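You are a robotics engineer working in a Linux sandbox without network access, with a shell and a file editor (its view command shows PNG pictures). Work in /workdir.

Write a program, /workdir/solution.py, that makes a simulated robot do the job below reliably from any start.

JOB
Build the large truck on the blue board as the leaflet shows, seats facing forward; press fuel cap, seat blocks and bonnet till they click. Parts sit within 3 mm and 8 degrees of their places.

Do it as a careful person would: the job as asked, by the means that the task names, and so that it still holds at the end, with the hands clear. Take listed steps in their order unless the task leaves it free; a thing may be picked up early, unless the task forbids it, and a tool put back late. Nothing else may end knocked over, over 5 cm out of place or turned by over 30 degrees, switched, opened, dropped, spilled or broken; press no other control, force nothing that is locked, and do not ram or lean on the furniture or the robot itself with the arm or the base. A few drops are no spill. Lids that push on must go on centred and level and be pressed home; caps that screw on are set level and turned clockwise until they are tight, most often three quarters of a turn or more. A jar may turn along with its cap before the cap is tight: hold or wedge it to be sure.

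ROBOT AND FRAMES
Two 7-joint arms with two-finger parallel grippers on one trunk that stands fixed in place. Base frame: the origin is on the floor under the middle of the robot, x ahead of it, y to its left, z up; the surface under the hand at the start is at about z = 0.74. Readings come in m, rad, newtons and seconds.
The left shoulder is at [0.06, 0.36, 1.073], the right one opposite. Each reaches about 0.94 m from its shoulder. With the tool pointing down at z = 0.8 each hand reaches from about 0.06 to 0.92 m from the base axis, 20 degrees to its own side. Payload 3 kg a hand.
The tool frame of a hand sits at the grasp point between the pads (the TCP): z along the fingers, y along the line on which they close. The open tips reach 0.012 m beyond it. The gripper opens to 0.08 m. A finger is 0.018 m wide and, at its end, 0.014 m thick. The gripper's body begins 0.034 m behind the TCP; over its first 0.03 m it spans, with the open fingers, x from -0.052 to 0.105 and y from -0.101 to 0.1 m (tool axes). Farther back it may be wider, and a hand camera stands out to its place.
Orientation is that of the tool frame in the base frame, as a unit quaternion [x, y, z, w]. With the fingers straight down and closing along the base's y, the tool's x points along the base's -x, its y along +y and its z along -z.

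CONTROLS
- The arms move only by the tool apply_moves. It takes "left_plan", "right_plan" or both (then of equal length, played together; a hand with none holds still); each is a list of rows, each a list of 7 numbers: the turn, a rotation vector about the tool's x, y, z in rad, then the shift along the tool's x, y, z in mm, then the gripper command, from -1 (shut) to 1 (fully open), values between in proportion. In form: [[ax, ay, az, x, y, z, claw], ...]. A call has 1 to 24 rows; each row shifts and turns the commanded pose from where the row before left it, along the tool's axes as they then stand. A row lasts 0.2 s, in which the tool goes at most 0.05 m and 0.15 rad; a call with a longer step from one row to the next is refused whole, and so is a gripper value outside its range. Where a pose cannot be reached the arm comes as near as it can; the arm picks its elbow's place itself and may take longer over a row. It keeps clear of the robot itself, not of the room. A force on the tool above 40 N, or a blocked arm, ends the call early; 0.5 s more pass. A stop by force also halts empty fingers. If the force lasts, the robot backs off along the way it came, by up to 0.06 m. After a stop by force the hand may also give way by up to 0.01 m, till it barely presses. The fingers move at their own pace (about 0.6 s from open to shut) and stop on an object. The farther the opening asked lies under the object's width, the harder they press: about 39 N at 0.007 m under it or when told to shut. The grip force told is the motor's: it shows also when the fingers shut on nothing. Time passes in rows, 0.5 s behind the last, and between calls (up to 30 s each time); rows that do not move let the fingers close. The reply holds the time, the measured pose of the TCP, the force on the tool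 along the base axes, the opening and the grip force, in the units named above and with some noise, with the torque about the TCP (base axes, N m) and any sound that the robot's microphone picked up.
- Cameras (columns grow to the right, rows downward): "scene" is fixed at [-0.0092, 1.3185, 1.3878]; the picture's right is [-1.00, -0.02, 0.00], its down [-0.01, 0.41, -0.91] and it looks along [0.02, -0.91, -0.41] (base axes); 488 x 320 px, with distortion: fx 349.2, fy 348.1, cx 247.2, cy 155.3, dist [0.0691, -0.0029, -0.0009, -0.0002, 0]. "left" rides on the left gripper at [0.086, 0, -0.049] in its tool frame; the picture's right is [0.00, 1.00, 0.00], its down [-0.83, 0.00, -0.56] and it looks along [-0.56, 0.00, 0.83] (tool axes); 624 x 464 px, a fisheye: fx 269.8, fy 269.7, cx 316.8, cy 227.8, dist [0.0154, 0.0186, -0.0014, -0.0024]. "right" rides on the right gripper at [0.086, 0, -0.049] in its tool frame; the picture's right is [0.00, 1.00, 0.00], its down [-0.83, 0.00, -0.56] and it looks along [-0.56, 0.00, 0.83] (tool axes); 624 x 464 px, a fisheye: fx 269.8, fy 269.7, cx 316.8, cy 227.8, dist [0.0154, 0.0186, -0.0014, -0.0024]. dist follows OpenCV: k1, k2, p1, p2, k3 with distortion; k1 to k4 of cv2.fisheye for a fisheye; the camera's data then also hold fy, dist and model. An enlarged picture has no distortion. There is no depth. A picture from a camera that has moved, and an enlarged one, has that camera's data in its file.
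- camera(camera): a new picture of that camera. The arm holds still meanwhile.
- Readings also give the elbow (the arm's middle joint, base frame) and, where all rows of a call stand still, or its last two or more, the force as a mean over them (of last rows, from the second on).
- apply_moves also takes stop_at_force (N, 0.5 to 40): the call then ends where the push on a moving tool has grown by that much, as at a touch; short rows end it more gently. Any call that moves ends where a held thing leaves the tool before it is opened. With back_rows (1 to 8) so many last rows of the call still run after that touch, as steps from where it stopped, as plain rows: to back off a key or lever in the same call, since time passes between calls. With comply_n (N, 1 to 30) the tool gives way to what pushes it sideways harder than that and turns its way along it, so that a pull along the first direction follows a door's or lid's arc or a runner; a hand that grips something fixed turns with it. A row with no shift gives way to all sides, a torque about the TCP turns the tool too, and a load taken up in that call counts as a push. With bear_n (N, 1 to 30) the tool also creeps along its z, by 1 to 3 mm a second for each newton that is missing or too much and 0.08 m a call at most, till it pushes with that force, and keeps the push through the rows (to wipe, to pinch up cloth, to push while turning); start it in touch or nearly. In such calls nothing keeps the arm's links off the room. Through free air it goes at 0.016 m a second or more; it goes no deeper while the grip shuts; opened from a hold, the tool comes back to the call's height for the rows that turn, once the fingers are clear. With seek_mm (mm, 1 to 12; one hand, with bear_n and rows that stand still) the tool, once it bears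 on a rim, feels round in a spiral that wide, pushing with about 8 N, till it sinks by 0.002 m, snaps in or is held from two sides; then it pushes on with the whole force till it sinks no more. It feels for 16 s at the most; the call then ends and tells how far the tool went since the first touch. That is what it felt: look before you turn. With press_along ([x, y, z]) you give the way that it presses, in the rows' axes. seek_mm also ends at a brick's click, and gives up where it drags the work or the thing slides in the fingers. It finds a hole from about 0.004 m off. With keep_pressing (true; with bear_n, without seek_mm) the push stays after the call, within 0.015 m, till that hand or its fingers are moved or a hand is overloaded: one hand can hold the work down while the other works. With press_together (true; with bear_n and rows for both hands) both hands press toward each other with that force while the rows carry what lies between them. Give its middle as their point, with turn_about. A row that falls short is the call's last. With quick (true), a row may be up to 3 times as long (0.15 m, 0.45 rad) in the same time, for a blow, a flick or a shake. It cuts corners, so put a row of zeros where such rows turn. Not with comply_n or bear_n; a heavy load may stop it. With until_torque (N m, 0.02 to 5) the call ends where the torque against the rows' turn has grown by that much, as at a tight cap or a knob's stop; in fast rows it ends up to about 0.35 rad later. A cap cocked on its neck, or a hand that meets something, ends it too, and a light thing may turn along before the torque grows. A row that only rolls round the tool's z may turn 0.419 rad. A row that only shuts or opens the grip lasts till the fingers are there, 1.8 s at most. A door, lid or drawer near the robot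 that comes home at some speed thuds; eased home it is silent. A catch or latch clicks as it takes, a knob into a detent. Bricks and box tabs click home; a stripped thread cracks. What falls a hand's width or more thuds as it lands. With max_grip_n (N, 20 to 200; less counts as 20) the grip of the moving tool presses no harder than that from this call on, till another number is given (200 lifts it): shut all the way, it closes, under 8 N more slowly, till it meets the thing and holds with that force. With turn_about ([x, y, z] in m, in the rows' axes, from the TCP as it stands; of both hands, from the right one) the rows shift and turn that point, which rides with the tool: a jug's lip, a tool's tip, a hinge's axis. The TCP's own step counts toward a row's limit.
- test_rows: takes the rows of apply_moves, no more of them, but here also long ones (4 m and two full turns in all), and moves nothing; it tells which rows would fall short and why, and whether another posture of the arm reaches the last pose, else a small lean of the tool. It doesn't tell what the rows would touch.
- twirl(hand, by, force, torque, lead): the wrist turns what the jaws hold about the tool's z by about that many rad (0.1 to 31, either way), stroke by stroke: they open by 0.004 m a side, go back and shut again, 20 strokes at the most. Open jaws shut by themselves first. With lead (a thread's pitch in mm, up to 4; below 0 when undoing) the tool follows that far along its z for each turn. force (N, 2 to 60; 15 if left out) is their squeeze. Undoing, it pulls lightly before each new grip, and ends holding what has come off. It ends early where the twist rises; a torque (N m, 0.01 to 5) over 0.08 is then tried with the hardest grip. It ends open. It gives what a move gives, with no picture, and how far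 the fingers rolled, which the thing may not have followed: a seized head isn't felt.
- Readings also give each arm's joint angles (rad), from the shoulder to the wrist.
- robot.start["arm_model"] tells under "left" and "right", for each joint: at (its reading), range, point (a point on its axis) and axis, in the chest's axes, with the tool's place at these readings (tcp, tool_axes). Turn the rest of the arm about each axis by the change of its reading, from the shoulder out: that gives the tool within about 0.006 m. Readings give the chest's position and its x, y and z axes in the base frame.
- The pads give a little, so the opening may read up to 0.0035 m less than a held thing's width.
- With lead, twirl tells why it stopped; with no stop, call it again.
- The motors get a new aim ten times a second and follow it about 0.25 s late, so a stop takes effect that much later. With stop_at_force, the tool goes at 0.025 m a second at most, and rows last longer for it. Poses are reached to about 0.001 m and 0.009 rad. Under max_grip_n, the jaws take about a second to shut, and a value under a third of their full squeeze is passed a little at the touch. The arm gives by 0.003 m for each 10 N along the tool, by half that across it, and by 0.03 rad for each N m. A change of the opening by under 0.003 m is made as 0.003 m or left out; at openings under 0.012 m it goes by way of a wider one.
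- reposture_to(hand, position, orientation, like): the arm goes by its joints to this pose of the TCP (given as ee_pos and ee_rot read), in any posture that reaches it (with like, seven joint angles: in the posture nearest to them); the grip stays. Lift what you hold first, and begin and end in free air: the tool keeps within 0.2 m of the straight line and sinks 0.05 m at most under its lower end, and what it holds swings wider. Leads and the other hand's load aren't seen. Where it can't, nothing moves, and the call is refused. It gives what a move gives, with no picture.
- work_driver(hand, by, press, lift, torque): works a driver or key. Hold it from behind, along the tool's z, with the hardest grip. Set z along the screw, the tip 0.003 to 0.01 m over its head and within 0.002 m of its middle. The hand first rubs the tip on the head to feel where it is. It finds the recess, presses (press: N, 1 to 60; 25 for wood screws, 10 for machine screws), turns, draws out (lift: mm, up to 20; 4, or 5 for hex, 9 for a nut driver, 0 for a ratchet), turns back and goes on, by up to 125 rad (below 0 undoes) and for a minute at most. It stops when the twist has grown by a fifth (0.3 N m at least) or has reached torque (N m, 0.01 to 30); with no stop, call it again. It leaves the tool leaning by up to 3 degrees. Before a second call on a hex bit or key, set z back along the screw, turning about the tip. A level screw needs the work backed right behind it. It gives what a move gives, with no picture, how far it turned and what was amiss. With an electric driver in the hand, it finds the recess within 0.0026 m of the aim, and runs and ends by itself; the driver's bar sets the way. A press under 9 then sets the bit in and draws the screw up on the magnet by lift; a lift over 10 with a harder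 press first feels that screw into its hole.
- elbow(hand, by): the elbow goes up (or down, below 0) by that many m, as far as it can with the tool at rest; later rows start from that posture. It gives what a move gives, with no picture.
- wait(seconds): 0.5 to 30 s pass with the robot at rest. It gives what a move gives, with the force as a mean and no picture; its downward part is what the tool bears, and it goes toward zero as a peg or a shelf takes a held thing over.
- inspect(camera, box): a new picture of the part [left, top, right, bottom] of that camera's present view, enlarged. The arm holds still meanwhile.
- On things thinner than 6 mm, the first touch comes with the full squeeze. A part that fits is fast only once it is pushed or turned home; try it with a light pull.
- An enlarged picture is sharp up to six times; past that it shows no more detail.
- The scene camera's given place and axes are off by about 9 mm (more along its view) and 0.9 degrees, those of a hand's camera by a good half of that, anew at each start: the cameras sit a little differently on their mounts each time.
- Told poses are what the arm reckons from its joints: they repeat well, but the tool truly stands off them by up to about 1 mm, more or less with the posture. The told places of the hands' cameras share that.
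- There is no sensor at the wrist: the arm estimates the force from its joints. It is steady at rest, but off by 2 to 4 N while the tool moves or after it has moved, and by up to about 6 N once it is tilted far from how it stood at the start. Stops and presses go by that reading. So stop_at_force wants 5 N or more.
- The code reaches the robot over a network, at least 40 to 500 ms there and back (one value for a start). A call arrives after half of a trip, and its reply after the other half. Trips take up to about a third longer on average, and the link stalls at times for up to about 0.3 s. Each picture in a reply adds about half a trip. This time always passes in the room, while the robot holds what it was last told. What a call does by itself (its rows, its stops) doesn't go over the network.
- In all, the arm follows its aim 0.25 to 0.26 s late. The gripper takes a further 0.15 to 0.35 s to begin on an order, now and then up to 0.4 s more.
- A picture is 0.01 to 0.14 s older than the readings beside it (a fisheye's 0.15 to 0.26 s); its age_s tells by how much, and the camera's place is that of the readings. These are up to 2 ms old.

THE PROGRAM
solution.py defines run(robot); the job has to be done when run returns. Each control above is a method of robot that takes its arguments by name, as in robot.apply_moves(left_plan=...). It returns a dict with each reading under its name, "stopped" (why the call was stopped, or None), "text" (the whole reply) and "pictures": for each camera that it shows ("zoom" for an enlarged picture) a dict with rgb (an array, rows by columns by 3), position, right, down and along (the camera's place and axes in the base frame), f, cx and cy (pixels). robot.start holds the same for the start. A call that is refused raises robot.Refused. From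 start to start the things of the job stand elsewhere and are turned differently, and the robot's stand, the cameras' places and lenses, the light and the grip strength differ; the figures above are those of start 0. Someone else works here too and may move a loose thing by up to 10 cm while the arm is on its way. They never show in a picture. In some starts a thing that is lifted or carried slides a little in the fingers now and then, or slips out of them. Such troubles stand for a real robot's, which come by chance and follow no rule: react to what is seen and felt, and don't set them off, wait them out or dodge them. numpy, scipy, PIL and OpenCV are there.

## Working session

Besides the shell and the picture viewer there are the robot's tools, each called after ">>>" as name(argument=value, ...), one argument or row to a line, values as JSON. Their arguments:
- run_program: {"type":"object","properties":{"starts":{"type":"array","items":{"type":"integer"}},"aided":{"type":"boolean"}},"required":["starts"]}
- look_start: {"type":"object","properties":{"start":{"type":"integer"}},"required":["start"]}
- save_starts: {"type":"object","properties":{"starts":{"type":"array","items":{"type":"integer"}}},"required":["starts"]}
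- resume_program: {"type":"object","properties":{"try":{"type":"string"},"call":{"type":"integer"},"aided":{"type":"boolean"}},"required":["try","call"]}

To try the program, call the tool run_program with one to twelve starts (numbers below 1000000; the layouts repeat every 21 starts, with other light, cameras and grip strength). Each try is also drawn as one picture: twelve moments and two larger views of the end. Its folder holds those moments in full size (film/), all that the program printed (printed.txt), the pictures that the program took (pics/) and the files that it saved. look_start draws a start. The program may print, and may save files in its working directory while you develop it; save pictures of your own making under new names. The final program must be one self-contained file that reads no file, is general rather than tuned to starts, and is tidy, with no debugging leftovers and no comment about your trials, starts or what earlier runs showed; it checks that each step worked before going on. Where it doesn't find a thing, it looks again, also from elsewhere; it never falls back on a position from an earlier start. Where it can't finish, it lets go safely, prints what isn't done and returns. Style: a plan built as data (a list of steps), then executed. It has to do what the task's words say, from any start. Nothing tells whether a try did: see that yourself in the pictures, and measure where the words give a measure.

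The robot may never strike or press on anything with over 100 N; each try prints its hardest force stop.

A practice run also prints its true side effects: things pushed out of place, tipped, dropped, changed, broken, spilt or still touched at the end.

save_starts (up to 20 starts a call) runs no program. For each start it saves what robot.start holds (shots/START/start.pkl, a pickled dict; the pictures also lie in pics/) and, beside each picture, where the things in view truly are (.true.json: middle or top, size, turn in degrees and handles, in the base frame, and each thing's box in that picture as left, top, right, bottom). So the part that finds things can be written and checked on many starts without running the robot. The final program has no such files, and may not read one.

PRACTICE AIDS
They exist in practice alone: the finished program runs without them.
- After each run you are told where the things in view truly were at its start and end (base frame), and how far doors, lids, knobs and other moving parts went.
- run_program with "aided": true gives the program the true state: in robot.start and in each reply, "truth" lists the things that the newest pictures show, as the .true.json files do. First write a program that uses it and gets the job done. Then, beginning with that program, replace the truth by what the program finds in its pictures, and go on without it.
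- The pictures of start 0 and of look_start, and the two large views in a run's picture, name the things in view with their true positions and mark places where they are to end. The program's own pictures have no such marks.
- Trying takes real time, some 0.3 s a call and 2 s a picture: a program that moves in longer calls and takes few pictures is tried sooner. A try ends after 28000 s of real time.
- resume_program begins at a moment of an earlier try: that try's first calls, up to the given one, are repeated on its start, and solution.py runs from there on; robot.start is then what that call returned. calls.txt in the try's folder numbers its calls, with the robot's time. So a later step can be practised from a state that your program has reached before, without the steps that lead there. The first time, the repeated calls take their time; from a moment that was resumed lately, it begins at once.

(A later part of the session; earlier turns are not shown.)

```bash
cd /workdir; cat src/c_vision.py; cat dev/rv.py
```

```text
# ---------------------------------------------------------------- pictures and model fitting

# Colours as (red - green, blue - green) of the logarithms, relative to the truck's wood, and their spreads.
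COLOURS = {"wood": ((0.04, -0.05), (0.12, 0.24)), "green": ((-0.22, -0.03), (0.09, 0.17)),
           "grey": ((-0.17, 0.29), (0.11, 0.14)), "red": ((0.7, 0.25), (0.38, 0.3))}


class View:
    """An enlarged picture, with the pose of the camera that took it."""

    def __init__(self, picture, pose, white=0.0):
        self.pose = pose
        self.focal = picture["f"]
        self.middle = np.array([picture["cx"], picture["cy"]])
        self.size = np.array(picture["rgb"].shape[1::-1])
        self.image = cv2.GaussianBlur(np.log(picture["rgb"].astype(np.float32) + 10), (0, 0), 0.9)
        self.white, self.likenesses = white, {}
        self.noise = max(0.004, 3 * float(np.median(norm(self.image[:, 2:] - self.image[:, :-2]))) / 2)
        self.blockers, self.fixed_edges = [], np.zeros(self.size[::-1], np.float32)

    @property
    def eye(self):
        return self.pose[:3, 3]

    def likeness(self, colour):
        """An image that tells, from 0 to 1, how well each pixel fits a colour."""
        if colour not in self.likenesses:
            balanced = cv2.GaussianBlur(self.image, (0, 0), 0.7) - self.white
            middle, spread = np.float32(COLOURS[colour])
            away = (balanced[..., ::2] - balanced[..., 1:2] - middle) / spread
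            away[(self.image[..., ::2] > 5.55) & (away < 0)] = 0
            self.likenesses[colour] = 1 / (1 + (away ** 2).sum(-1) ** 3)
        return self.likenesses[colour]

    def project(self, points):
        """Pixel positions and depths."""
        local = (points - self.eye) @ self.pose[:3, :3]
        depth = np.maximum(local[..., 2], 1e-3)
        return self.middle + self.focal * local[..., :2] / depth[..., None], depth

    def rays(self, pixels):
        flat = (pixels - self.middle) / self.focal
        return unit(np.concatenate([flat, np.ones_like(flat[..., :1])], -1) @ self.pose[:3, :3].T)

    def holds(self, pixels, border=4):
        return ((pixels > border) & (pixels < self.size - 1 - border)).all(-1)

    def read(self, pixels, image=None):
        """The values of an image at a table of pixel positions."""
        return cv2.remap(self.image if image is None else image, pixels.astype(np.float32), None,
                         cv2.INTER_LINEAR, borderMode=cv2.BORDER_REPLICATE)

    def sees(self, points, obstacles, margin=0.4 * MM):
        """Which points are in the picture and are not behind any of the (shape, pose) pairs."""
        seen = self.holds(self.project(points)[0])
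        for shape, pose in [*obstacles, *self.blockers]:
            if seen.any():
                back = inverse(pose)
                near = moved(back, points[seen] + 1.5 * MM * unit(self.eye - points[seen]))
                seen[seen] = ~shape.hides(near, moved(back, self.eye), margin)
        return seen


def visible_edges(view, shape, pose, obstacles):
    """The numbers of the edge samples of a shape that show in a view."""
    index = shape.edges_facing(moved(inverse(pose), view.eye), view.holds(view.project(moved(pose, shape.points))[0]))
    return index[view.sees(moved(pose, shape.points[index]), obstacles)]


def draw_edges(image, view, things, value):
    """Draws over the edges of (shape, pose) pairs in an image of a view, of any scale."""
    for shape, pose in things:
        index = visible_edges(view, shape, pose, [])
        reach = shape.tangents[index] * (6 if shape is BOARD else 1.5) * MM
        ends = np.stack([view.project(moved(pose, shape.points[index] + side * reach))[0] for side in SIDES], 1)
        cv2.polylines(image, list((ends * len(image) / view.size[1]).round().astype(np.int32)), False, value, 3)


class Matches:
    """Candidate picture edges across the projected model edges, for one view."""

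    def __init__(self, view, points, tangents, reach, colour=None, lines=False):
        self.view = view
        self.pixels, depth = view.project(points)
        along = unit(view.project(points + MM * tangents)[0] - self.pixels)
        self.normals = along[:, ::-1] * [-1, 1]
        self.scale = view.focal / depth
        half = int(np.ceil(max(2.0, reach * np.median(self.scale)))) + 3
        steps = np.arange(-half, half + 1.0)
        across = self.pixels[:, None] + self.normals[:, None] * steps[:, None]
        before, middle, after = (view.read(across + k * along[:, None]) for k in (-1.5, 0, 1.5))
        profile = (before + middle + after) / 3
        if lines:
            red = profile[..., 0]
            strength = (red[:, 2:-2] - np.maximum(red[:, :-4], red[:, 4:])) / 2
            strength = np.pad(strength * (profile[..., 2] > red + 0.1).all(1, keepdims=True), ((0, 0), (1, 1)))
        else:
            strength = norm(profile[:, 2:] - profile[:, :-2]) / 2 - norm(after - before)[:, 1:-1] / 3
        low, peak, high = strength[:, :-2], strength[:, 1:-1], strength[:, 2:]
        is_peak = (peak > low) & (peak >= high) & (peak > 0.7 * view.noise)
        self.offsets = steps[2:-2] + np.where(is_peak, 0.5 * (high - low) / np.maximum(2 * peak - low - high, 1e-9), 0)
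        self.support = np.where(is_peak, np.abs(peak) / (np.abs(peak) + 2 * view.noise), 0)
        if colour:
            beside = [view.read(across[:, 2:-2] + k * self.normals[:, None], view.likeness(colour)) for k in (-3, 3)]
            self.support *= 0.2 + 0.8 * np.maximum(*beside)

    def choose(self, points, width):
        """For moved points: the gap to the likeliest edge in metres, its support, and the slope."""
        pixels = self.view.project(points)[0]
        gaps = (self.offsets - ((pixels - self.pixels) * self.normals).sum(1)[:, None]) / self.scale[:, None]
        width = np.maximum(width, 0.7 / self.scale)[:, None]
        merit = self.support * np.exp(-0.5 * (gaps / width) ** 2)
        best = np.arange(len(points)), merit.argmax(1)
        flat = (pixels - self.view.middle) / self.view.focal
        slope = np.c_[self.normals, -(flat * self.normals).sum(1)] @ self.view.pose[:3, :3].T
        return gaps[best], merit[best], slope


def narrowing(reach):
    """Ever finer tolerances for matching edges."""
    return np.geomspace(reach / 2, 0.3 * MM, 1 + max(1, round(np.log(reach / (0.6 * MM)) / np.log(2.3))))


@dataclass
class Fit:
    pose: np.ndarray
    score: float
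    count: int


def fit(views, shape, pose, obstacles=(), reach=3 * MM, slack=(0.01, 0.3)):
    """Moves a shape until its edges lie on those in the views.

    slack is the expected error of the pose as (metres, radians), or a matrix that weighs a step from it.
    Edges that the truck or the stands would explain as well count little toward the score.
    """
    prior = np.diag(np.repeat(slack, 3) ** -2.0) if np.ndim(slack) == 1 else slack
    start = pose
    for width in narrowing(reach):
        found = []
        for view in views:
            index = visible_edges(view, shape, pose, obstacles)
            if len(index):
                tangents = shape.tangents[index] @ pose[:3, :3].T
                points = moved(pose, shape.points[index])
                found.append((index, Matches(view, points, tangents, 2.5 * width, shape.colour)))
        if not found:
            return Fit(pose, 0.0, 0)
        for _ in range(4):
            centre = moved(pose, shape.centre)
            away = np.r_[centre - moved(start, shape.centre), difference(pose, start)[3:]]
            information, pull, merits = prior.copy(), -prior @ away, []
            for index, matches in found:
                points = moved(pose, shape.points[index])
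                gaps, merit, slope = matches.choose(points, width)
                rows = np.hstack([slope, np.cross(points - centre, slope)])
                weighted = rows.T * merit / (3 * width) ** 2
                information += weighted @ rows
                pull += weighted @ gaps
                merits.append(merit)
            pose = nudge(np.linalg.solve(information, pull), centre) @ pose
    explained = [matches.view.read(matches.pixels[None], matches.view.fixed_edges)[0] for _, matches in found]
    weights = 1 - 0.9 * np.concatenate(explained)
    score = np.average(np.concatenate(merits), weights=weights) * filled(views, shape, pose, obstacles)
    return Fit(pose, float(score), len(weights))


def filled(views, shape, pose, obstacles):
    """How far the shape's faces show its own colour."""
    every = max(1, len(shape.skin) // 250)
    points, normals = moved(pose, shape.skin[::every]), shape.skin_normals[::every] @ pose[:3, :3].T
    total, weight = 0.0, 1e-6
    for view in views:
        facing = (unit(view.eye - points) * normals).sum(1)
        shows = facing > 0.1
        shows[shows] = view.sees(points[shows], obstacles)
        if shows.any():
            total += facing[shows] @ view.read(view.project(points[shows])[0][None], view.likeness(shape.colour))[0]
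            weight += facing[shows].sum()
    return min(1.0, 0.3 + total / weight)


def grid_lines():
    """Sample points and directions of the lines that are printed on the board."""
    xs, ys = np.arange(-400, 401, 20.0), np.arange(-185, 116, 20.0)
    rows = [(x + 10, y, 0, 1, 0, 0) for x in xs[:-1] for y in ys]
    rows += [(x, y + 10, 0, 0, 1, 0) for x in xs for y in ys[:-1]]
    return np.array(rows)[:, :3] * MM, np.array(rows)[:, 3:]


GRID_POINTS, GRID_TANGENTS = grid_lines()


def landmarks(view, site, truck, obstacles, reach):
    """Matches for the truck, the stands, the board and its grid: a list of (points, matches, on the truck)."""
    found, standing = [], [(TRUCK, truck), (STANDS, site)]
    for shape, pose in [*standing, (BOARD, site)]:
        index = visible_edges(view, shape, pose, [other for other in standing if other[0] is not shape] + obstacles)
        found.append((moved(pose, shape.points[index]), shape.tangents[index] @ pose[:3, :3].T, shape))
    shows = view.sees(moved(site, GRID_POINTS), standing + obstacles, 2 * MM)
    found.append((moved(site, GRID_POINTS[shows]), GRID_TANGENTS[shows] @ site[:3, :3].T, None))
    return [(points, Matches(view, points, tangents, reach, lines=shape is None), shape is TRUCK)
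            for points, tangents, shape in found if len(points)]


def register(view, site, truck, obstacles, reach, slack, about, play=(1e-6, 1e-6)):
    """Corrects the pose of a view by the landmarks in it, and returns the fit of the truck, which may slide.

    slack and play are the expected errors, in metres and radians, of the view about a point and of the truck.
    """
    prior = np.diag(np.r_[np.repeat(slack, 3), play[0], *play] ** -2.0)
    total, middle = np.zeros(9), truck[:3, 3]
    for width in narrowing(reach):
        found, seen, slid = landmarks(view, site, truck, obstacles, 2.5 * width), np.eye(4), np.eye(4)
        for _ in range(4):
            information, pull, merits = prior.copy(), -prior @ total, np.zeros(1)
            for points, matches, on_truck in found:
                points = moved(seen @ slid if on_truck else seen, points)
                gaps, merit, slope = matches.choose(points, width)
                sliding = np.c_[slope[:, :2], np.cross(points - middle, slope)[:, 2]]
                rows = np.hstack([slope, np.cross(points - about, slope), sliding * on_truck])
                weighted = rows.T * merit / (3 * width) ** 2
                information += weighted @ rows
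                pull += weighted @ gaps
                merits = merit if on_truck else merits
            step = np.linalg.solve(information, pull)
            seen, total = nudge(step[:6], about) @ seen, total + step
            slid = nudge(np.r_[step[6:8], 0, 0, 0, step[8]], middle) @ slid
        view.pose, truck = inverse(seen) @ view.pose, slid @ truck
    return Fit(truck, float(merits.mean()), len(merits))


def likely_shifts(view, truck, obstacles, reach):
    """The distinct level shifts within a reach that bring the truck's edges best onto those in a view."""
    index = visible_edges(view, TRUCK, truck, obstacles)
    if len(index) < 100:
        return []
    index = index[::1 + len(index) // 400]
    points, steps = moved(truck, TRUCK.points[index]), np.linspace(-reach, reach, 19)
    matches = Matches(view, points, TRUCK.tangents[index] @ truck[:3, :3].T, 1.45 * reach)
    shifts = np.array([(x, y, 0) for x in steps for y in steps])
    merits = np.float32([matches.choose(points + shift, reach / 12)[1].mean() for shift in shifts])
    peaks = merits == cv2.dilate(merits.reshape(len(steps), -1), np.ones((3, 3), np.uint8)).ravel()
    return [shifts[k] for k in np.argsort(-merits) if peaks[k] and merits[k] > 0.8 * merits.max()][:3]


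ARM_ERROR = 2.8 * MM


def locate(view, site, truck, obstacles, about):
    """Registers a view from several first guesses, because the truck's edges repeat every few millimetres.

    A shift that is too large for an error of the arm means that the truck has slid.
    """
    told = view.pose

    def registered(shift):
        slid = shift * (norm(shift) > ARM_ERROR)
        view.pose = shifted(told, slid - shift)
        result = register(view, site, shifted(truck, slid), obstacles, 3 * MM, (MM, 0.003), about, (0.6 * MM, 0.004))
        return result.score / (1 + 15 * norm(shift)), result, view.pose

    results = [registered(np.zeros(3))]
    for reach in (5.5 * MM, 18 * MM):
        view.pose = told
        shifts = likely_shifts(view, truck, obstacles, reach)
        results += [registered(shift) for shift in shifts if norm(shift) > 0.7 * MM]
        _, best, view.pose = max(results, key=lambda result: result[0])
        if best.score > 0.45:
            break
    best.tries = len(results)  #dev
    return best
from rp import *
def scene_at(run,v):
    s=int(run.rsplit('start',1)[1]); st=pickle.load(open(run+'/start_small.pkl','rb'))
    class Rb: start=dict(st,pictures={k:dict(p,rgb=np.zeros(p['rgb'],np.uint8)) for k,p in st['pictures'].items()})
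    sc=Scene(Rb); d=v.extra['state']; sc.site,sc.leaflet=d['site'],d['leaflet']; sc.truck=d.get('truck',d['site']); sc.arms[0].readings.update(d['readings'])
    for p,q in zip(sc.parts,d['parts']): p.__dict__.update(q)
    for a,q in zip(sc.arms,d['arms']): a.__dict__.update(q); a.load=None if q['load'] is None else sc.parts[q['load']]
    return sc
def view_calls(run): return sorted(int(os.path.basename(f)[5:-4]) for f in glob.glob(run+'/view_[0-9]*.pkl'))
if __name__=='__main__':
    # rv.py RUN [-n] call... : overlays of what the program believed
    run='runs/'+sys.argv[1]; R=replies(run); C=view_calls(run); ims=[]; names=[]
    for c in [a for a in sys.argv[2:] if a[0]!='-']:
        c=min(C,key=lambda k:abs(k-int(c))); v=saved_view(run,c,R); sc=scene_at(run,v)
        ims.append(overlay(v,[] if '-n' in sys.argv else sc.obstacles())); names.append(str(c))
    sheet('/tmp/a.png',ims,names=names,sc=1 if len(ims)<3 else 0.7 if len(ims)<7 else 0.5)
def scene_cp(run,name,call=None,R=None):
    class V: extra=dict(state=pickle.load(open(f'{run}/cp_{name}.pkl','rb')))
    sc=scene_at(run,V)
    if call: sc.arms[0].readings.update((R or replies(run))[call-first_call(run)][2])
    return sc
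```

```bash
cd /workdir; export OMP_NUM_THREADS=1; python3 dev/rv.py 028_start12 211 213 218 238 239 1065 -n; ls runs/028_start12 | head -30
```

```text
calls.txt
cp_cal.pkl
cp_s0.pkl
cp_s1.pkl
cp_s2.pkl
cp_s3.pkl
cp_s4.pkl
cp_s5.pkl
cp_s6.pkl
cp_s7.pkl
cp_s8.pkl
film
film.png
log.txt
pics
printed.txt
replies.pkl
solution.py
start_small.pkl
view_1000.pkl
view_1011.pkl
view_1012.pkl
view_1014.pkl
view_1015.pkl
view_1018.pkl
view_1019.pkl
view_1022.pkl
view_1023.pkl
view_1027.pkl
view_1028.pkl
```

View /tmp/a.png

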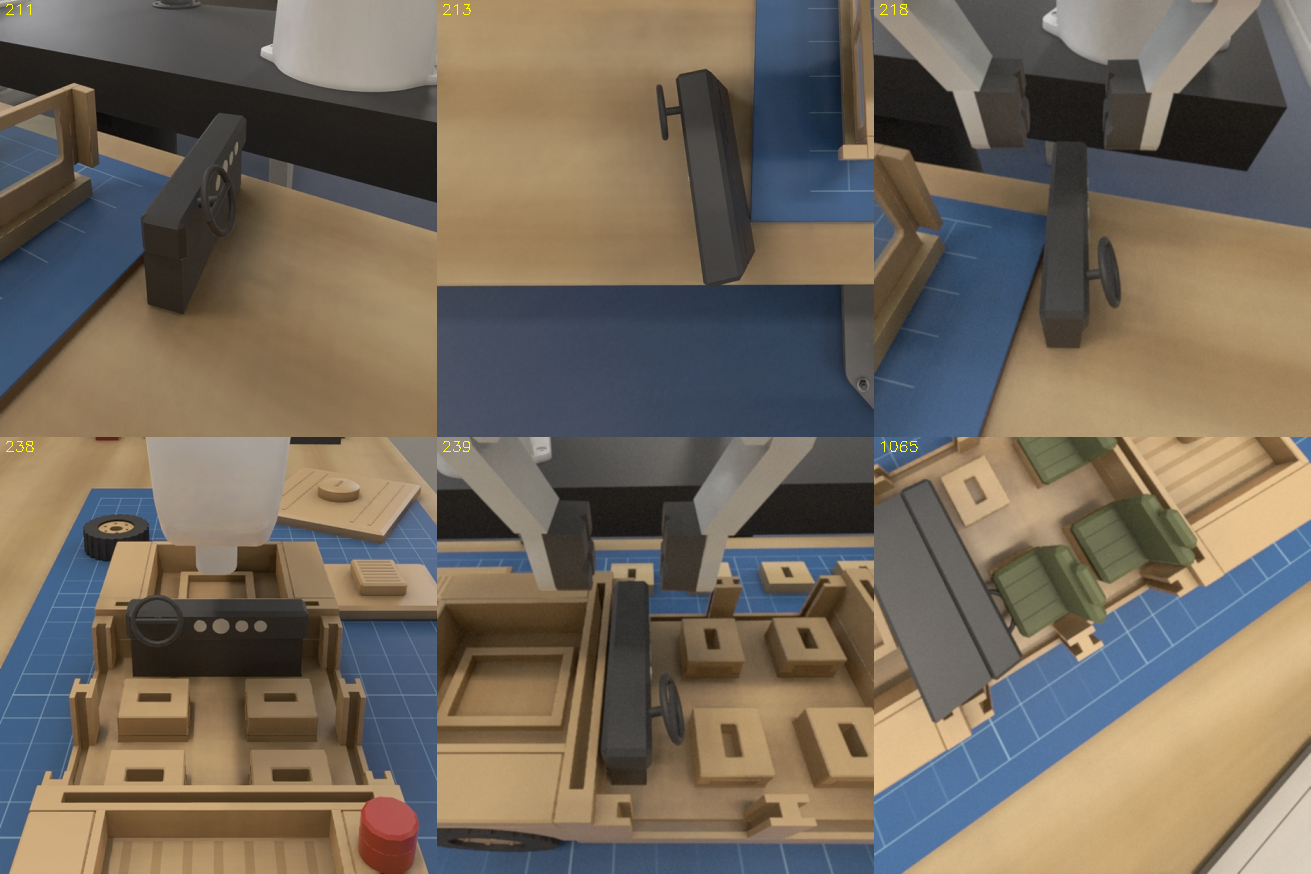

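```bash
cd /workdir; sed -n 273,345p runs/028_start12/log.txt | grep -v "look " | cut -c1-200 | sed -E 's/ +/ /g'
```

```text
[341 861s] === STEP 8 seat
[343 872s] refit seat 0.53 [-0.1 0.12 -0.27 0.75 1.11 0.3 ]
[345 876s] refit seat 0.61 [ 0.19 0.11 -0.24 -1.11 1.67 -1.86]
[345 876s] joint 0.56 [ 0.07 0.09 0.13 -0.49 2.93 -1.28] [-172.48 -92.73 14.93 -72.17 -89.92 -40.63]
[345 876s] move 5.39 [('right', 32, array([ 6., 0., 4., 0., -75., -0.])), ('left', 32, array([ -12., 0., 31., -180., 0., -180.]))]
[351 899s] refit seat 0.4 [ -0.15 -0.08 -0.58 0.86 -11.4 -4.31]
[351 899s] joint 0.5 [-0.03 -0.07 -0.07 0.34 -0.78 0.26] [-172.4 -92.76 14.87 -69.78 -89.87 -43.01]
[353 904s] closed 32.0 32.02 [ 0.24 0. -1. -0. 8.75 0. ] 18.9
[364 935s] load seat 0.45 674 [ -0.08 0.05 0.44 5.94 -28.49 -4.96]
[364 935s] pass 0.59 294 [-0.25 -0.55 0.12 0.26 -0. -0.52]
[365 939s] Trouble the seat slid in the fingers 
[371 946s] load seat 0.42 690 [ 0.37 -0.16 0.03 6.12 4.16 -5.94]
[371 946s] pass 0.58 297 [-0.29 -0.47 0.18 -0.22 0.6 -1.27]
[373 953s] closed 32.0 32.02 [ 0.01 0. 0.1 0. -1.29 0. ] 18.9
[384 975s] load seat 0.41 745 [ 0.02 -0.43 -0.37 4.04 12.08 1.6 ]
[384 975s] line up [ 0.23 0.83 23.42 12.89 6.61 -4.33]
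[385 979s] reply left [-0.8 0.2 0.8] ["stopped in row 4 (left hand): the force on the tool changed by as much as was asked; the commanded pose now lies on the row's line"]
[387 979s] load seat 0.39 720 [ 0.48 -0.27 -0.04 1.06 3.49 0.01]
[387 979s] line up [ 0.78 -0.58 22.95 0.5 0.53 1.55]
[389 984s] reply left [-0.6 0.5 1.1] ["stopped in row 3 (left hand): the force on the tool changed by as much as was asked; the commanded pose now lies on the row's line"]
[391 984s] load seat 0.42 725 [-0.15 -0.05 0.08 -0.56 0.93 -0.26]
[391 984s] line up [ 0.24 0.29 22.97 1.51 -0.01 1.21]
[393 989s] reply left [-0.2 0.1 0. ] ["stopped in row 3 (left hand): the force on the tool changed by as much as was asked; the commanded pose now lies on the row's line"]
[395 989s] load seat 0.4 729 [-0.11 0.26 -0.04 0.14 0.28 -0.32]
[395 989s] line up [ 0.22 -0.34 22.97 -1.07 0.29 -1.02]
[397 994s] reply left [-0.1 0.3 0.5] ["stopped in row 3 (left hand): the force on the tool changed by as much as was asked; the commanded pose now lies on the row's line"]
[397 994s] height [ 0.82 0.46 23.06 -1.07 0.29 -1.02] [-0.1 0.3 0.5]
[398 996s] reply left [0. 0.2 0.4] ["stopped in row 7 (left hand): the force on the tool changed by as much as was asked; the commanded pose now lies on the row's line"]
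[398 996s] height [ 1.21 0.28 23.01 -6.71 -2.56 -1. ] [0. 0.2 0.4]
[400 996s] load seat 0.41 725 [-0.01 -0.28 -0.08 0.01 -0.65 -2.33]
[400 996s] line up [ 0.9 0.16 22.91 -7.47 -2.43 1.75]
[401 1000s] reply left [-0.4 1.2 0.3] ["stopped in row 3 (left hand): the force on the tool changed by as much as was asked; the commanded pose now lies on the row's line"]
[403 1000s] load seat 0.4 741 [-0.37 0.49 -0.05 -2.27 0.95 2.11]
[403 1000s] line up [-0.4 0.32 22.93 2.36 -1.98 -0.64]
[405 1004s] reply left [-0.8 1.4 -0.1] ["stopped in row 3 (left hand): the force on the tool changed by as much as was asked; the commanded pose now lies on the row's line"]
[407 1004s] load seat 0.4 717 [ 0.02 0.03 -0.04 2.96 -8.54 1.19]
[407 1004s] line up [-0.14 -0.92 22.98 -7.59 2.27 -3.45]
[409 1009s] reply left [-1.1 1.1 -0.4] ["stopped in row 3 (left hand): the force on the tool changed by as much as was asked; the commanded pose now lies on the row's line"]
[411 1009s] load seat 0.42 729 [ 0.49 -0.1 0.05 -2.28 3.49 0.92]
[411 1009s] line up [ 0.45 -0.15 23. 4.39 -0. 4.3 ]
[413 1014s] reply left [-0.9 1.4 0.3] ["stopped in row 4 (left hand): the force on the tool changed by as much as was asked; the commanded pose now lies on the row's line"]
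[413 1014s] height [-0.27 0.01 23.11 2.99 -1.49 -4.17] [-0.9 1.4 0.3]
[414 1016s] reply left [-0.7 1.1 0.9] ["stopped in row 7 (left hand): the force on the tool changed by as much as was asked; the commanded pose now lies on the row's line"]
[414 1016s] height [-0.12 -0.22 23.04 -1.24 -2.93 -4.17] [-0.7 1.1 0.9]
[415 1034s] reply left [0.2 1.7 7.8] ['the left tool went since the first touch: [-0.0002, 0.0003, -0.0015]']
[416 1035s] height [ -0.99 0.49 21.44 -1.2 -6. -36.67] [-0.3 0.2 3.3]
[420 1040s] load seat 0.38 721 [ -1.7 0.04 -1.06 -0.68 -49. 2.22]
[420 1040s] slid? 0.41 686 [ -2.3 0.18 -1.23 -2.06 -63.61 -4.27]
```

```bash
cd /workdir; cat src/h_grasps.py
```

```text
# ---------------------------------------------------------------- choosing a grasp

ROUND_KINDS = ("fuel cap", "spare tyre", "roof")
APPROACH_GAP, RELEASE_GAP, NARROWEST = 7 * MM, 4 * MM, 14 * MM
STANDOFF, RUN_UP, MOST_LEAN = 35 * MM, 100 * MM, np.radians(70)
SHUT_TIPS = layers((8, 13.5, 10), (9.5, 25, -21))
MEETING_SPOTS = [(0, -110), (230, -30), (-200, -30), (0, 60)]
TOOL_AXES = [np.array([(-side, 0, 0), (0, 0, 1), (0, side, 0)]) for side in SIDES]


def pinches(shape, view):
    """Grasps that come in along the y of a frame and close along its z, as (point, width, cost)."""
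    under, top, first = shape.raster(inverse(view))
    middle = round(moved(inverse(view), shape.centre)[0] / MM) - first[0]
    for x in range(middle % 4, len(top), 4):
        strip, pad = slice(max(0, x - 10), x + 11), slice(max(0, x - 8), x + 9)
        start = np.isfinite(top[strip]).any(0).argmax()
        for tip in start + np.array([4, 6, 8, 10, 13, 16, 20, 25]):
            low, high = under[strip, :tip + 1].min(), top[strip, :tip + 1].max()
            touch = np.argwhere((under[pad, :tip] < low + 0.35 * MM) & (top[pad, :tip] > high - 0.35 * MM))
            touch = touch[touch[:, 1] > tip - 21] + [pad.start, 0]
            if len(touch) >= 12 and high - low < FULL_OPENING - APPROACH_GAP:
                contact = moved(view, np.r_[(touch.mean(0) + first) * MM, (low + high) / 2])
                cost = (4 / norm(touch.std(0))) ** 2 + ((touch[:, 0].mean() - x) / 6) ** 2
                cost += (5 / (tip - touch[:, 1].min())) ** 2
                cost += (norm((contact - shape.centre)[:2]) / (16 * MM)) ** 2
                yield np.r_[(first + [x, tip]) * MM - [0, TIP], (low + high) / 2], high - low, cost


@functools.lru_cache(None)
def grasps(kind):
    """The tool's poses on a part that hold it firmly; for each the width, a cost and the number of its rotation."""
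    shape, found = SHAPES[kind], []
    axes = [at(yaw=yaw, roll=90) for yaw in range(0, 180, 15 if kind in ROUND_KINDS else 90)] + [at()]
    for number, view in enumerate(axis @ spin for axis in axes for spin in SPINS):
        for point, width, cost in pinches(shape, view):
            for flip, rotation in enumerate(TOOL_AXES):
                pose = view @ frame(point, rotation)
                if cost < 6 and PALM.distance(moved(inverse(pose), shape.hull_points)).min() > 5 * MM:
                    found.append((pose, width, cost, 2 * number + flip))
    return [np.array(column) for column in zip(*found)]


def gape_for(width):
    """The opening with which the fingers come in; it is wider for a thin panel, which may lean."""
    return np.where(width < THIN, 20 * MM, np.maximum(NARROWEST, width + APPROACH_GAP))


def stance_costs(relief, poses, openings):
    """How much the tool leans and how tight it is for the hand to come and go; infinite where it cannot."""
    lean = np.arccos(np.clip(-poses[:, 2, 2], -1, 1))
    costs = np.where(lean < MOST_LEAN, (lean / 0.8) ** 2, np.inf)
    for chunk in np.array_split(np.flatnonzero(np.isfinite(costs)), 1 + len(poses) // 1000):
        fingers = finger_points(np.maximum(openings[chunk], NARROWEST * (openings[chunk] > 0)))
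        finger_room = np.min([relief.room(moved(backed(poses[chunk], way), fingers)) for way in (0, 0.012, 0.024)], 0)
        palm_room = np.min([relief.room(moved(backed(poses[chunk], way), PALM_POINTS)) for way in (0, STANDOFF)], 0)
        costs[chunk] += np.interp(finger_room, [1, 2, 4, 8], [2.0, 0.8, 0.2, 0], left=np.inf)
        costs[chunk] += np.interp(palm_room, [4, 8, 20], [2.5, 0.8, 0], left=np.inf)
    return costs


def reach_costs(scene, relief, arm, poses):
    """How awkward it is for an arm to work at poses and to draw back from them."""
    joints, awkward = arm.solve(np.vstack([poses, shifted(backed(poses, STANDOFF), 0.04 * UP)]))
    awkward[~scene.arm_is_clear(arm, joints, relief)] = np.inf
    return awkward.reshape(2, -1).max(0) + 4 * np.maximum(0, -arm.side * poses[:, 1, 3])


def cheapest(costs, count, groups=None, each=1):
    """The numbers of the lowest finite costs, best first, with only so many from each group."""
    order = np.argsort(costs)[:np.isfinite(costs).sum()]
    if groups is not None:
        by_group = np.argsort(groups[order], kind="stable")
        members = groups[order][by_group]
        order = order[np.sort(by_group[np.arange(len(order)) - np.searchsorted(members, members) < each])]
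    return order[:count]


@dataclass
class Grip:
    """An arm's hold on a part: the tool's pose in the part's frame, the width held and what a skew adds to it."""
    arm: Arm
    grasp: np.ndarray
    width: float
    extra: float = 0.0

    @property
    def gape(self):
        return float(gape_for(self.width)) + self.extra


@dataclass
class Move:
    """A way to take a part to a target pose: in one grip, or in two with a pose where it changes hands."""
    part: Part
    target: np.ndarray
    cost: float
    grips: list
    meeting: np.ndarray = None


def direct_moves(scene, relief, part, pick_costs, targets):
    poses, widths, _, rotations = grasps(part.kind)
    usable = np.flatnonzero(np.isfinite(pick_costs))
    target, grasp = np.repeat(np.arange(len(targets)), len(usable)), np.tile(usable, len(targets))
    costs = pick_costs[grasp] + stance_costs(relief, targets[target] @ poses[grasp], widths[grasp] + RELEASE_GAP)
    order = cheapest(costs, 300, 1000 * target + rotations[grasp])
    for arm in scene.arms if len(order) else ():
        total = costs[order] + sum(reach_costs(scene, relief, arm, ends @ poses[grasp[order]])
                                   for ends in (part.pose, targets[target[order]]))
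        best = order[total.argmin()]
        yield Move(part, targets[target[best]], total.min(), [Grip(arm, poses[grasp[best]], widths[grasp[best]])])


def share_part(grip, poses, widths):
    """Which of some grasps leave room for a hand that has the part already, as one comes and the other goes."""
    fits = poses[:, :3, 2] @ grip.grasp[:3, 2] < 0.55
    fingers = finger_points(widths + APPROACH_GAP / 2)[:, ::3]
    palms = np.broadcast_to(PALM_POINTS[::2], (len(poses), *PALM_POINTS[::2].shape))
    for going, coming in ((0, 0), (0, 0.02), (0.02, 0), (0, 0.05), (0.05, 0)):
        for points, margin in ((fingers, 3 * MM), (palms, 8 * MM)):
            for shape, pose in hand_bodies(backed(grip.grasp, going), grip.width + APPROACH_GAP / 2)[::-1]:
                placed = moved(inverse(pose) @ backed(poses[fits], coming), points[fits])
                fits[fits] = shape.distance(placed).min(1) > margin
    return fits


def meeting_pose(scene, relief, part, grips):
    """The best pose in the air for a part to change hands at, and its cost."""
    first, second = (grip.grasp[:3, 2] for grip in sorted(grips, key=lambda grip: grip.arm.side))
    level = Rotation.align_vectors([(0, 1, 0), -UP], [unit(first - second), unit(first + second + 1e-6)], [100, 1])[0]
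    rotations = np.array([at(yaw=yaw, pitch=pitch)[:3, :3] for yaw in (-40, -20, 0, 20, 40)
                          for pitch in range(-90, 91, 30)]) @ level.as_matrix()
    centres = moved(scene.site, np.array([(x, y, z) for x, y in MEETING_SPOTS for z in (150, 200)]) * MM)
    meetings = frame(centres[:, None] - rotations @ part.shape.centre, rotations).reshape(-1, 4, 4)
    floor = scene.site[2, 3]
    costs = 8 * (meetings[:, 2, 3] - floor) + 2 * (relief.height(meetings[:, :3, 3]) > floor + 0.025)
    links = []
    for grip in grips:
        poses = meetings @ grip.grasp
        costs += np.where(relief.room(moved(poses, PALM_POINTS[::3])) < 20, np.inf, (1 + poses[:, 2, 2]) ** 2)
        joints, awkward = grip.arm.solve(np.vstack([poses, backed(poses, RUN_UP + 20 * MM)]))
        awkward[~scene.arm_is_clear(grip.arm, joints, relief)] = np.inf
        joints, drawn_back = np.split(joints, 2)
        costs += np.where(np.abs(joints - drawn_back).max(1) < 1.2, awkward.reshape(2, -1).max(0), np.inf)
        links.append(grip.arm.links(joints))
    costs[norm(links[0][:, :, None] - links[1][:, None]).min((1, 2)) < 2 * LINK_RADIUS + 0.05] = np.inf
    return meetings[costs.argmin()], costs.min()


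def passing_moves(scene, relief, part, offers, target):
    """Moves that begin with one of some (cost, grip) offers of one arm and end in the other hand."""
    poses, widths, costs, rotations = grasps(part.kind)
    costs = costs + stance_costs(relief, target @ poses, widths + RELEASE_GAP)
    places, pairs = cheapest(costs, 200, rotations, 8), {}
    if not offers or not len(places):
        return
    taker = offers[0][1].arm.other
    costs = costs[places] + reach_costs(scene, relief, taker, target @ poses[places])
    for cost, grip in offers:
        fits = cost + costs < sorted([np.inf] * 6 + [total for total, _ in pairs.values()])[5]
        fits[fits] = share_part(grip, poses[places[fits]], widths[places[fits]])
        for k in cheapest(np.where(fits, costs, np.inf), 3, rotations[places]):
            turns = grip.grasp[:3, :3].tobytes(), rotations[places[k]]
            if cost + costs[k] < pairs.get(turns, [np.inf])[0]:
                pairs[turns] = cost + costs[k], [grip, Grip(taker, poses[places[k]], widths[places[k]])]
    for total, grips in sorted(pairs.values(), key=lambda pair: pair[0])[:6]:
        meeting, cost = meeting_pose(scene, relief, part, grips)
        yield Move(part, target, total + cost, grips, meeting)


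def best_of(moves):
    return min((move for move in moves if np.isfinite(move.cost)), key=lambda move: move.cost, default=None)


def best_move(scene, part, targets):
    """The best way to take a lying part to any of the target poses; None if there is none."""
    poses, widths, costs, rotations = grasps(part.kind)
    relief = scene.relief(part)
    costs = costs + stance_costs(relief, part.pose @ poses, gape_for(widths))
    moves, picks = list(direct_moves(scene, relief, part, costs, targets)), cheapest(costs, 150, rotations, 8)
    if len(picks) and all(move.cost > 10 for move in moves):
        for arm in scene.arms:
            totals = costs[picks] + reach_costs(scene, relief, arm, part.pose @ poses[picks])
            offers = [(totals[k], Grip(arm, poses[picks[k]], widths[picks[k]])) for k in cheapest(totals, len(picks))]
            moves += passing_moves(scene, relief, part, offers, targets[0])
    return best_of(moves)


def onward_move(scene, arm, targets):
    """The best way to go on with a part as it is held now; each failure speaks more for a new grip."""
    grip, relief = Grip(arm, inverse(arm.hold), arm.width), scene.relief()
    costs = stance_costs(relief, targets @ grip.grasp, np.full(len(targets), arm.width + RELEASE_GAP))
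    costs += reach_costs(scene, relief, arm, targets @ grip.grasp) + 3 * arm.load.failures
    return best_of([Move(arm.load, targets[costs.argmin()], costs.min(), [grip]),
                    *passing_moves(scene, relief, arm.load, [(3, grip)], targets[0])])


def steep_grasps(part, each):
    """The numbers of the best grasps that come from above, with so many for each rotation."""
    poses, _, costs, rotations = grasps(part.kind)
    return cheapest(np.where((part.pose @ poses)[:, 2, 2] < -0.65, costs, np.inf), 20 * each, rotations, each)


def any_grip(scene, part, ignored=None):
    """The best grip for just lifting a part, with the fingers askew if there is no other room; else None."""
    (poses, widths, costs, rotations), steep = grasps(part.kind), steep_grasps(part, 60)
    reliefs, choices = (scene.relief(part, ignored), scene.relief(ignored)), [(np.inf, None)]
    for yaw, roll in sorted(itertools.product((0, -12, 12, -25, 25), (0, -8, 8, -16, 16)), key=norm):
        skew, penalty, relief = at(yaw=yaw, roll=roll), norm((yaw, roll)) / 5, reliefs[bool(yaw or roll)]
        if penalty < min(cost for cost, _ in choices):
            extras = np.tan(np.radians([abs(yaw), abs(roll)])) @ [21 * MM, 26 * MM]
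            extras = extras + widths[steep] * (1 / skew[1, 1] - 1)
            openings, tools = gape_for(widths[steep]) + extras, part.pose @ poses[steep] @ skew
            totals = penalty + costs[steep] + stance_costs(relief, tools, openings)
            totals[openings >= FULL_OPENING] = np.inf
            best = cheapest(totals, 40, rotations[steep])
            for arm in scene.arms if len(best) else ():
                reached = totals[best] + reach_costs(scene, relief, arm, tools[best])
                k = best[reached.argmin()]
                choices.append((reached.min(), Grip(arm, poses[steep[k]] @ skew, widths[steep[k]], extras[k])))
    return min(choices, key=lambda choice: choice[0])[1]


def free_slides(scene, part):
    """The level shifts, one for each direction, that a part can slide by and then be grasped, with their costs."""
    (poses, widths, costs, _), steep, relief = grasps(part.kind), steep_grasps(part, 12), scene.relief(part)
    level = part.pose[:3, np.abs(part.pose[2, :3]).argmin()]
    openings = gape_for(widths[steep]) + 6 * MM
    for spin in SPINS:
        shifts = np.arange(0, 0.101, 0.01)[:, None] * unit(spin[:3, :3] @ level * [1, 1, 0])
        body = moved(shifted(part.pose, shifts), part.shape.skin)
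        blocked = (relief.height(body) > body[..., 2] + 2 * MM).mean(1)
        outside = BOARD.distance(moved(inverse(scene.site), np.r_[part.centre[:2], scene.site[2, 3]] + shifts))
        free = np.logical_and.accumulate(blocked < blocked[0] + 0.004) & (outside < max(5 * MM, outside[0]))
        shifts = shifts[free][2:]
        stances = [stance_costs(relief, shifted(part.pose, shift) @ poses[steep], openings) for shift in shifts]
        totals = [(costs[steep] + stance).min() + 20 * norm(shift) for shift, stance in zip(shifts, stances)]
        if np.isfinite(totals).any():
            yield shifts[np.argmin(totals)], min(totals)


def first_touch(part, tools, direction):
    """How far the shut fingers go from some poses until they meet a part, and how badly they would push it there."""
    every = max(1, len(part.shape.skin) // 1000)
    points, normals = moved(part.pose, part.shape.skin[::every]), part.shape.skin_normals[::every] @ part.pose[:3, :3].T
    falls = (direction @ tools[:, :3, :3] @ SHUT_TIPS.planes[:, :3].T)[:, None]
    crossing = SHUT_TIPS.heights(moved(inverse(tools), points)) / np.where(np.abs(falls) < 1e-6, 1e-6, falls)
    enters, leaves = np.where(falls > -1e-6, crossing, -1).max(-1), np.where(falls > -1e-6, 1, crossing).min(-1)
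    ways = np.where(enters < leaves, enters, np.inf)
    patch = ways <= ways.min(1, keepdims=True) + 2.5 * MM
    patch = patch / patch.sum(1, keepdims=True)
    facing = unit(patch @ normals * [1, 1, 0]) @ -direction
    aside = (patch @ points - points.mean(0)) @ np.cross(UP, direction)
    return ways.min(1), 30 * (1 - facing) + (aside / (4 * MM)) ** 2


def best_push(scene, part):
    """An arm, and the first and last pose of its shut fingers, to push a part to where it can be grasped; else None."""
    whole, rest, fingers = scene.relief(), scene.relief(part), finger_points(0.0)
    body, choices = moved(part.pose, part.shape.skin), [(np.inf, None)]
    floor, top = np.percentile(body[:, 2], (0, 90))
    levels = np.arange(floor + 2 * MM, max(top - 3 * MM, floor + 3 * MM), 4 * MM)
    tips = np.array([(*body.mean(0)[:2], level) for level in levels])
    for shift, cost in free_slides(scene, part):
        direction, heading = unit(shift), np.degrees(np.arctan2(shift[1], shift[0]))
        rotations = np.array([pointing(heading + yaw, pitch)
                              for yaw in range(0, 360, 90) for pitch in (0, -15, 15, -30, 30)])
        lowest = TIP * rotations[..., 2] * [1, 1, 0] + (rotations[:, 2] @ fingers.T).min(1)[:, None] * UP
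        middles = frame(tips[:, None] - lowest, rotations).reshape(-1, 4, 4)
        backs = -np.arange(0, part.shape.radius + 0.04, 2 * MM)[:, None] * direction
        free = [whole.room(moved(shifted(middles, back), fingers)) >= 2 for back in backs]
        firsts = shifted(middles, backs[np.argmax(free, 0)])
        run_ups, totals = first_touch(part, firsts, direction)
        usable = (run_ups > 0) & (run_ups < 0.03)
        firsts, ways = firsts[usable], shift + run_ups[usable, None] * direction
        totals = cost + totals[usable] + 60 * (firsts[:, 2, 3] - floor)
        path = [shifted(firsts, share * ways) for share in np.linspace(0, 1, 6)]
        totals += np.max([stance_costs(rest, poses, np.zeros(len(poses))) for poses in path], 0)
        best = cheapest(totals, 20)
        for arm in scene.arms if len(best) else ():
            ends = firsts[best], shifted(firsts[best], ways[best])
            reached = totals[best] + sum(reach_costs(scene, rest, arm, poses) for poses in ends)
            choices.append((reached.min(), (arm, *(poses[reached.argmin()] for poses in ends))))
    log("best push", min(choice[0] for choice in choices))  #dev
    return min(choices, key=lambda choice: choice[0])[1]


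def free_place(scene, arm):
    """A pose on the board, as far from everything as can be, to lay down what a hand holds; None if there is none."""
    relief, shape, floor = scene.relief(), arm.load.shape, scene.site[2, 3]
    spots = moved(scene.site, np.array([(x, y, 0) for x in range(-400, 401, 10) for y in range(-170, 101, 10)]) * MM)
    flats = ((relief.heights < floor + level).astype(np.uint8) for level in (3 * MM, 50 * MM))
    low, tall = (cv2.distanceTransform(flat, cv2.DIST_L2, 3).ravel()[relief.cells(spots)] for flat in flats)
    spare = low - shape.radius / MM
    costs = np.where(spare > 0, 0.1 * np.maximum(0, 25 - spare) + 0.04 * np.maximum(0, 125 - tall), np.inf)
    best = cheapest(costs, 30, (spots[:, :2] // 0.04 @ [100, 1]).astype(int))
    if not len(best):
        return None
    spins = np.array(SPINS[::2])[:, :3, :3]
    rotations = np.vstack([spins @ arm.load_pose[:3, :3], spins @ DOWN @ arm.hold[:3, :3]])
    centres = spots[best, None] - ((shape.corners - shape.centre) @ rotations[:, 2].T).min(0)[:, None] * UP
    places = frame(centres - rotations @ shape.centre, rotations).reshape(-1, 4, 4)
    tools = shifted(places, 2 * MM * UP) @ inverse(arm.hold)
    costs = (costs[best, None] + np.repeat([0, 4], len(spins))).ravel() + reach_costs(scene, relief, arm, tools)
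    costs += stance_costs(relief, tools, np.full(len(tools), arm.opening + 2 * APPROACH_GAP))
    return places[costs.argmin()] if np.isfinite(costs.min()) else None
```

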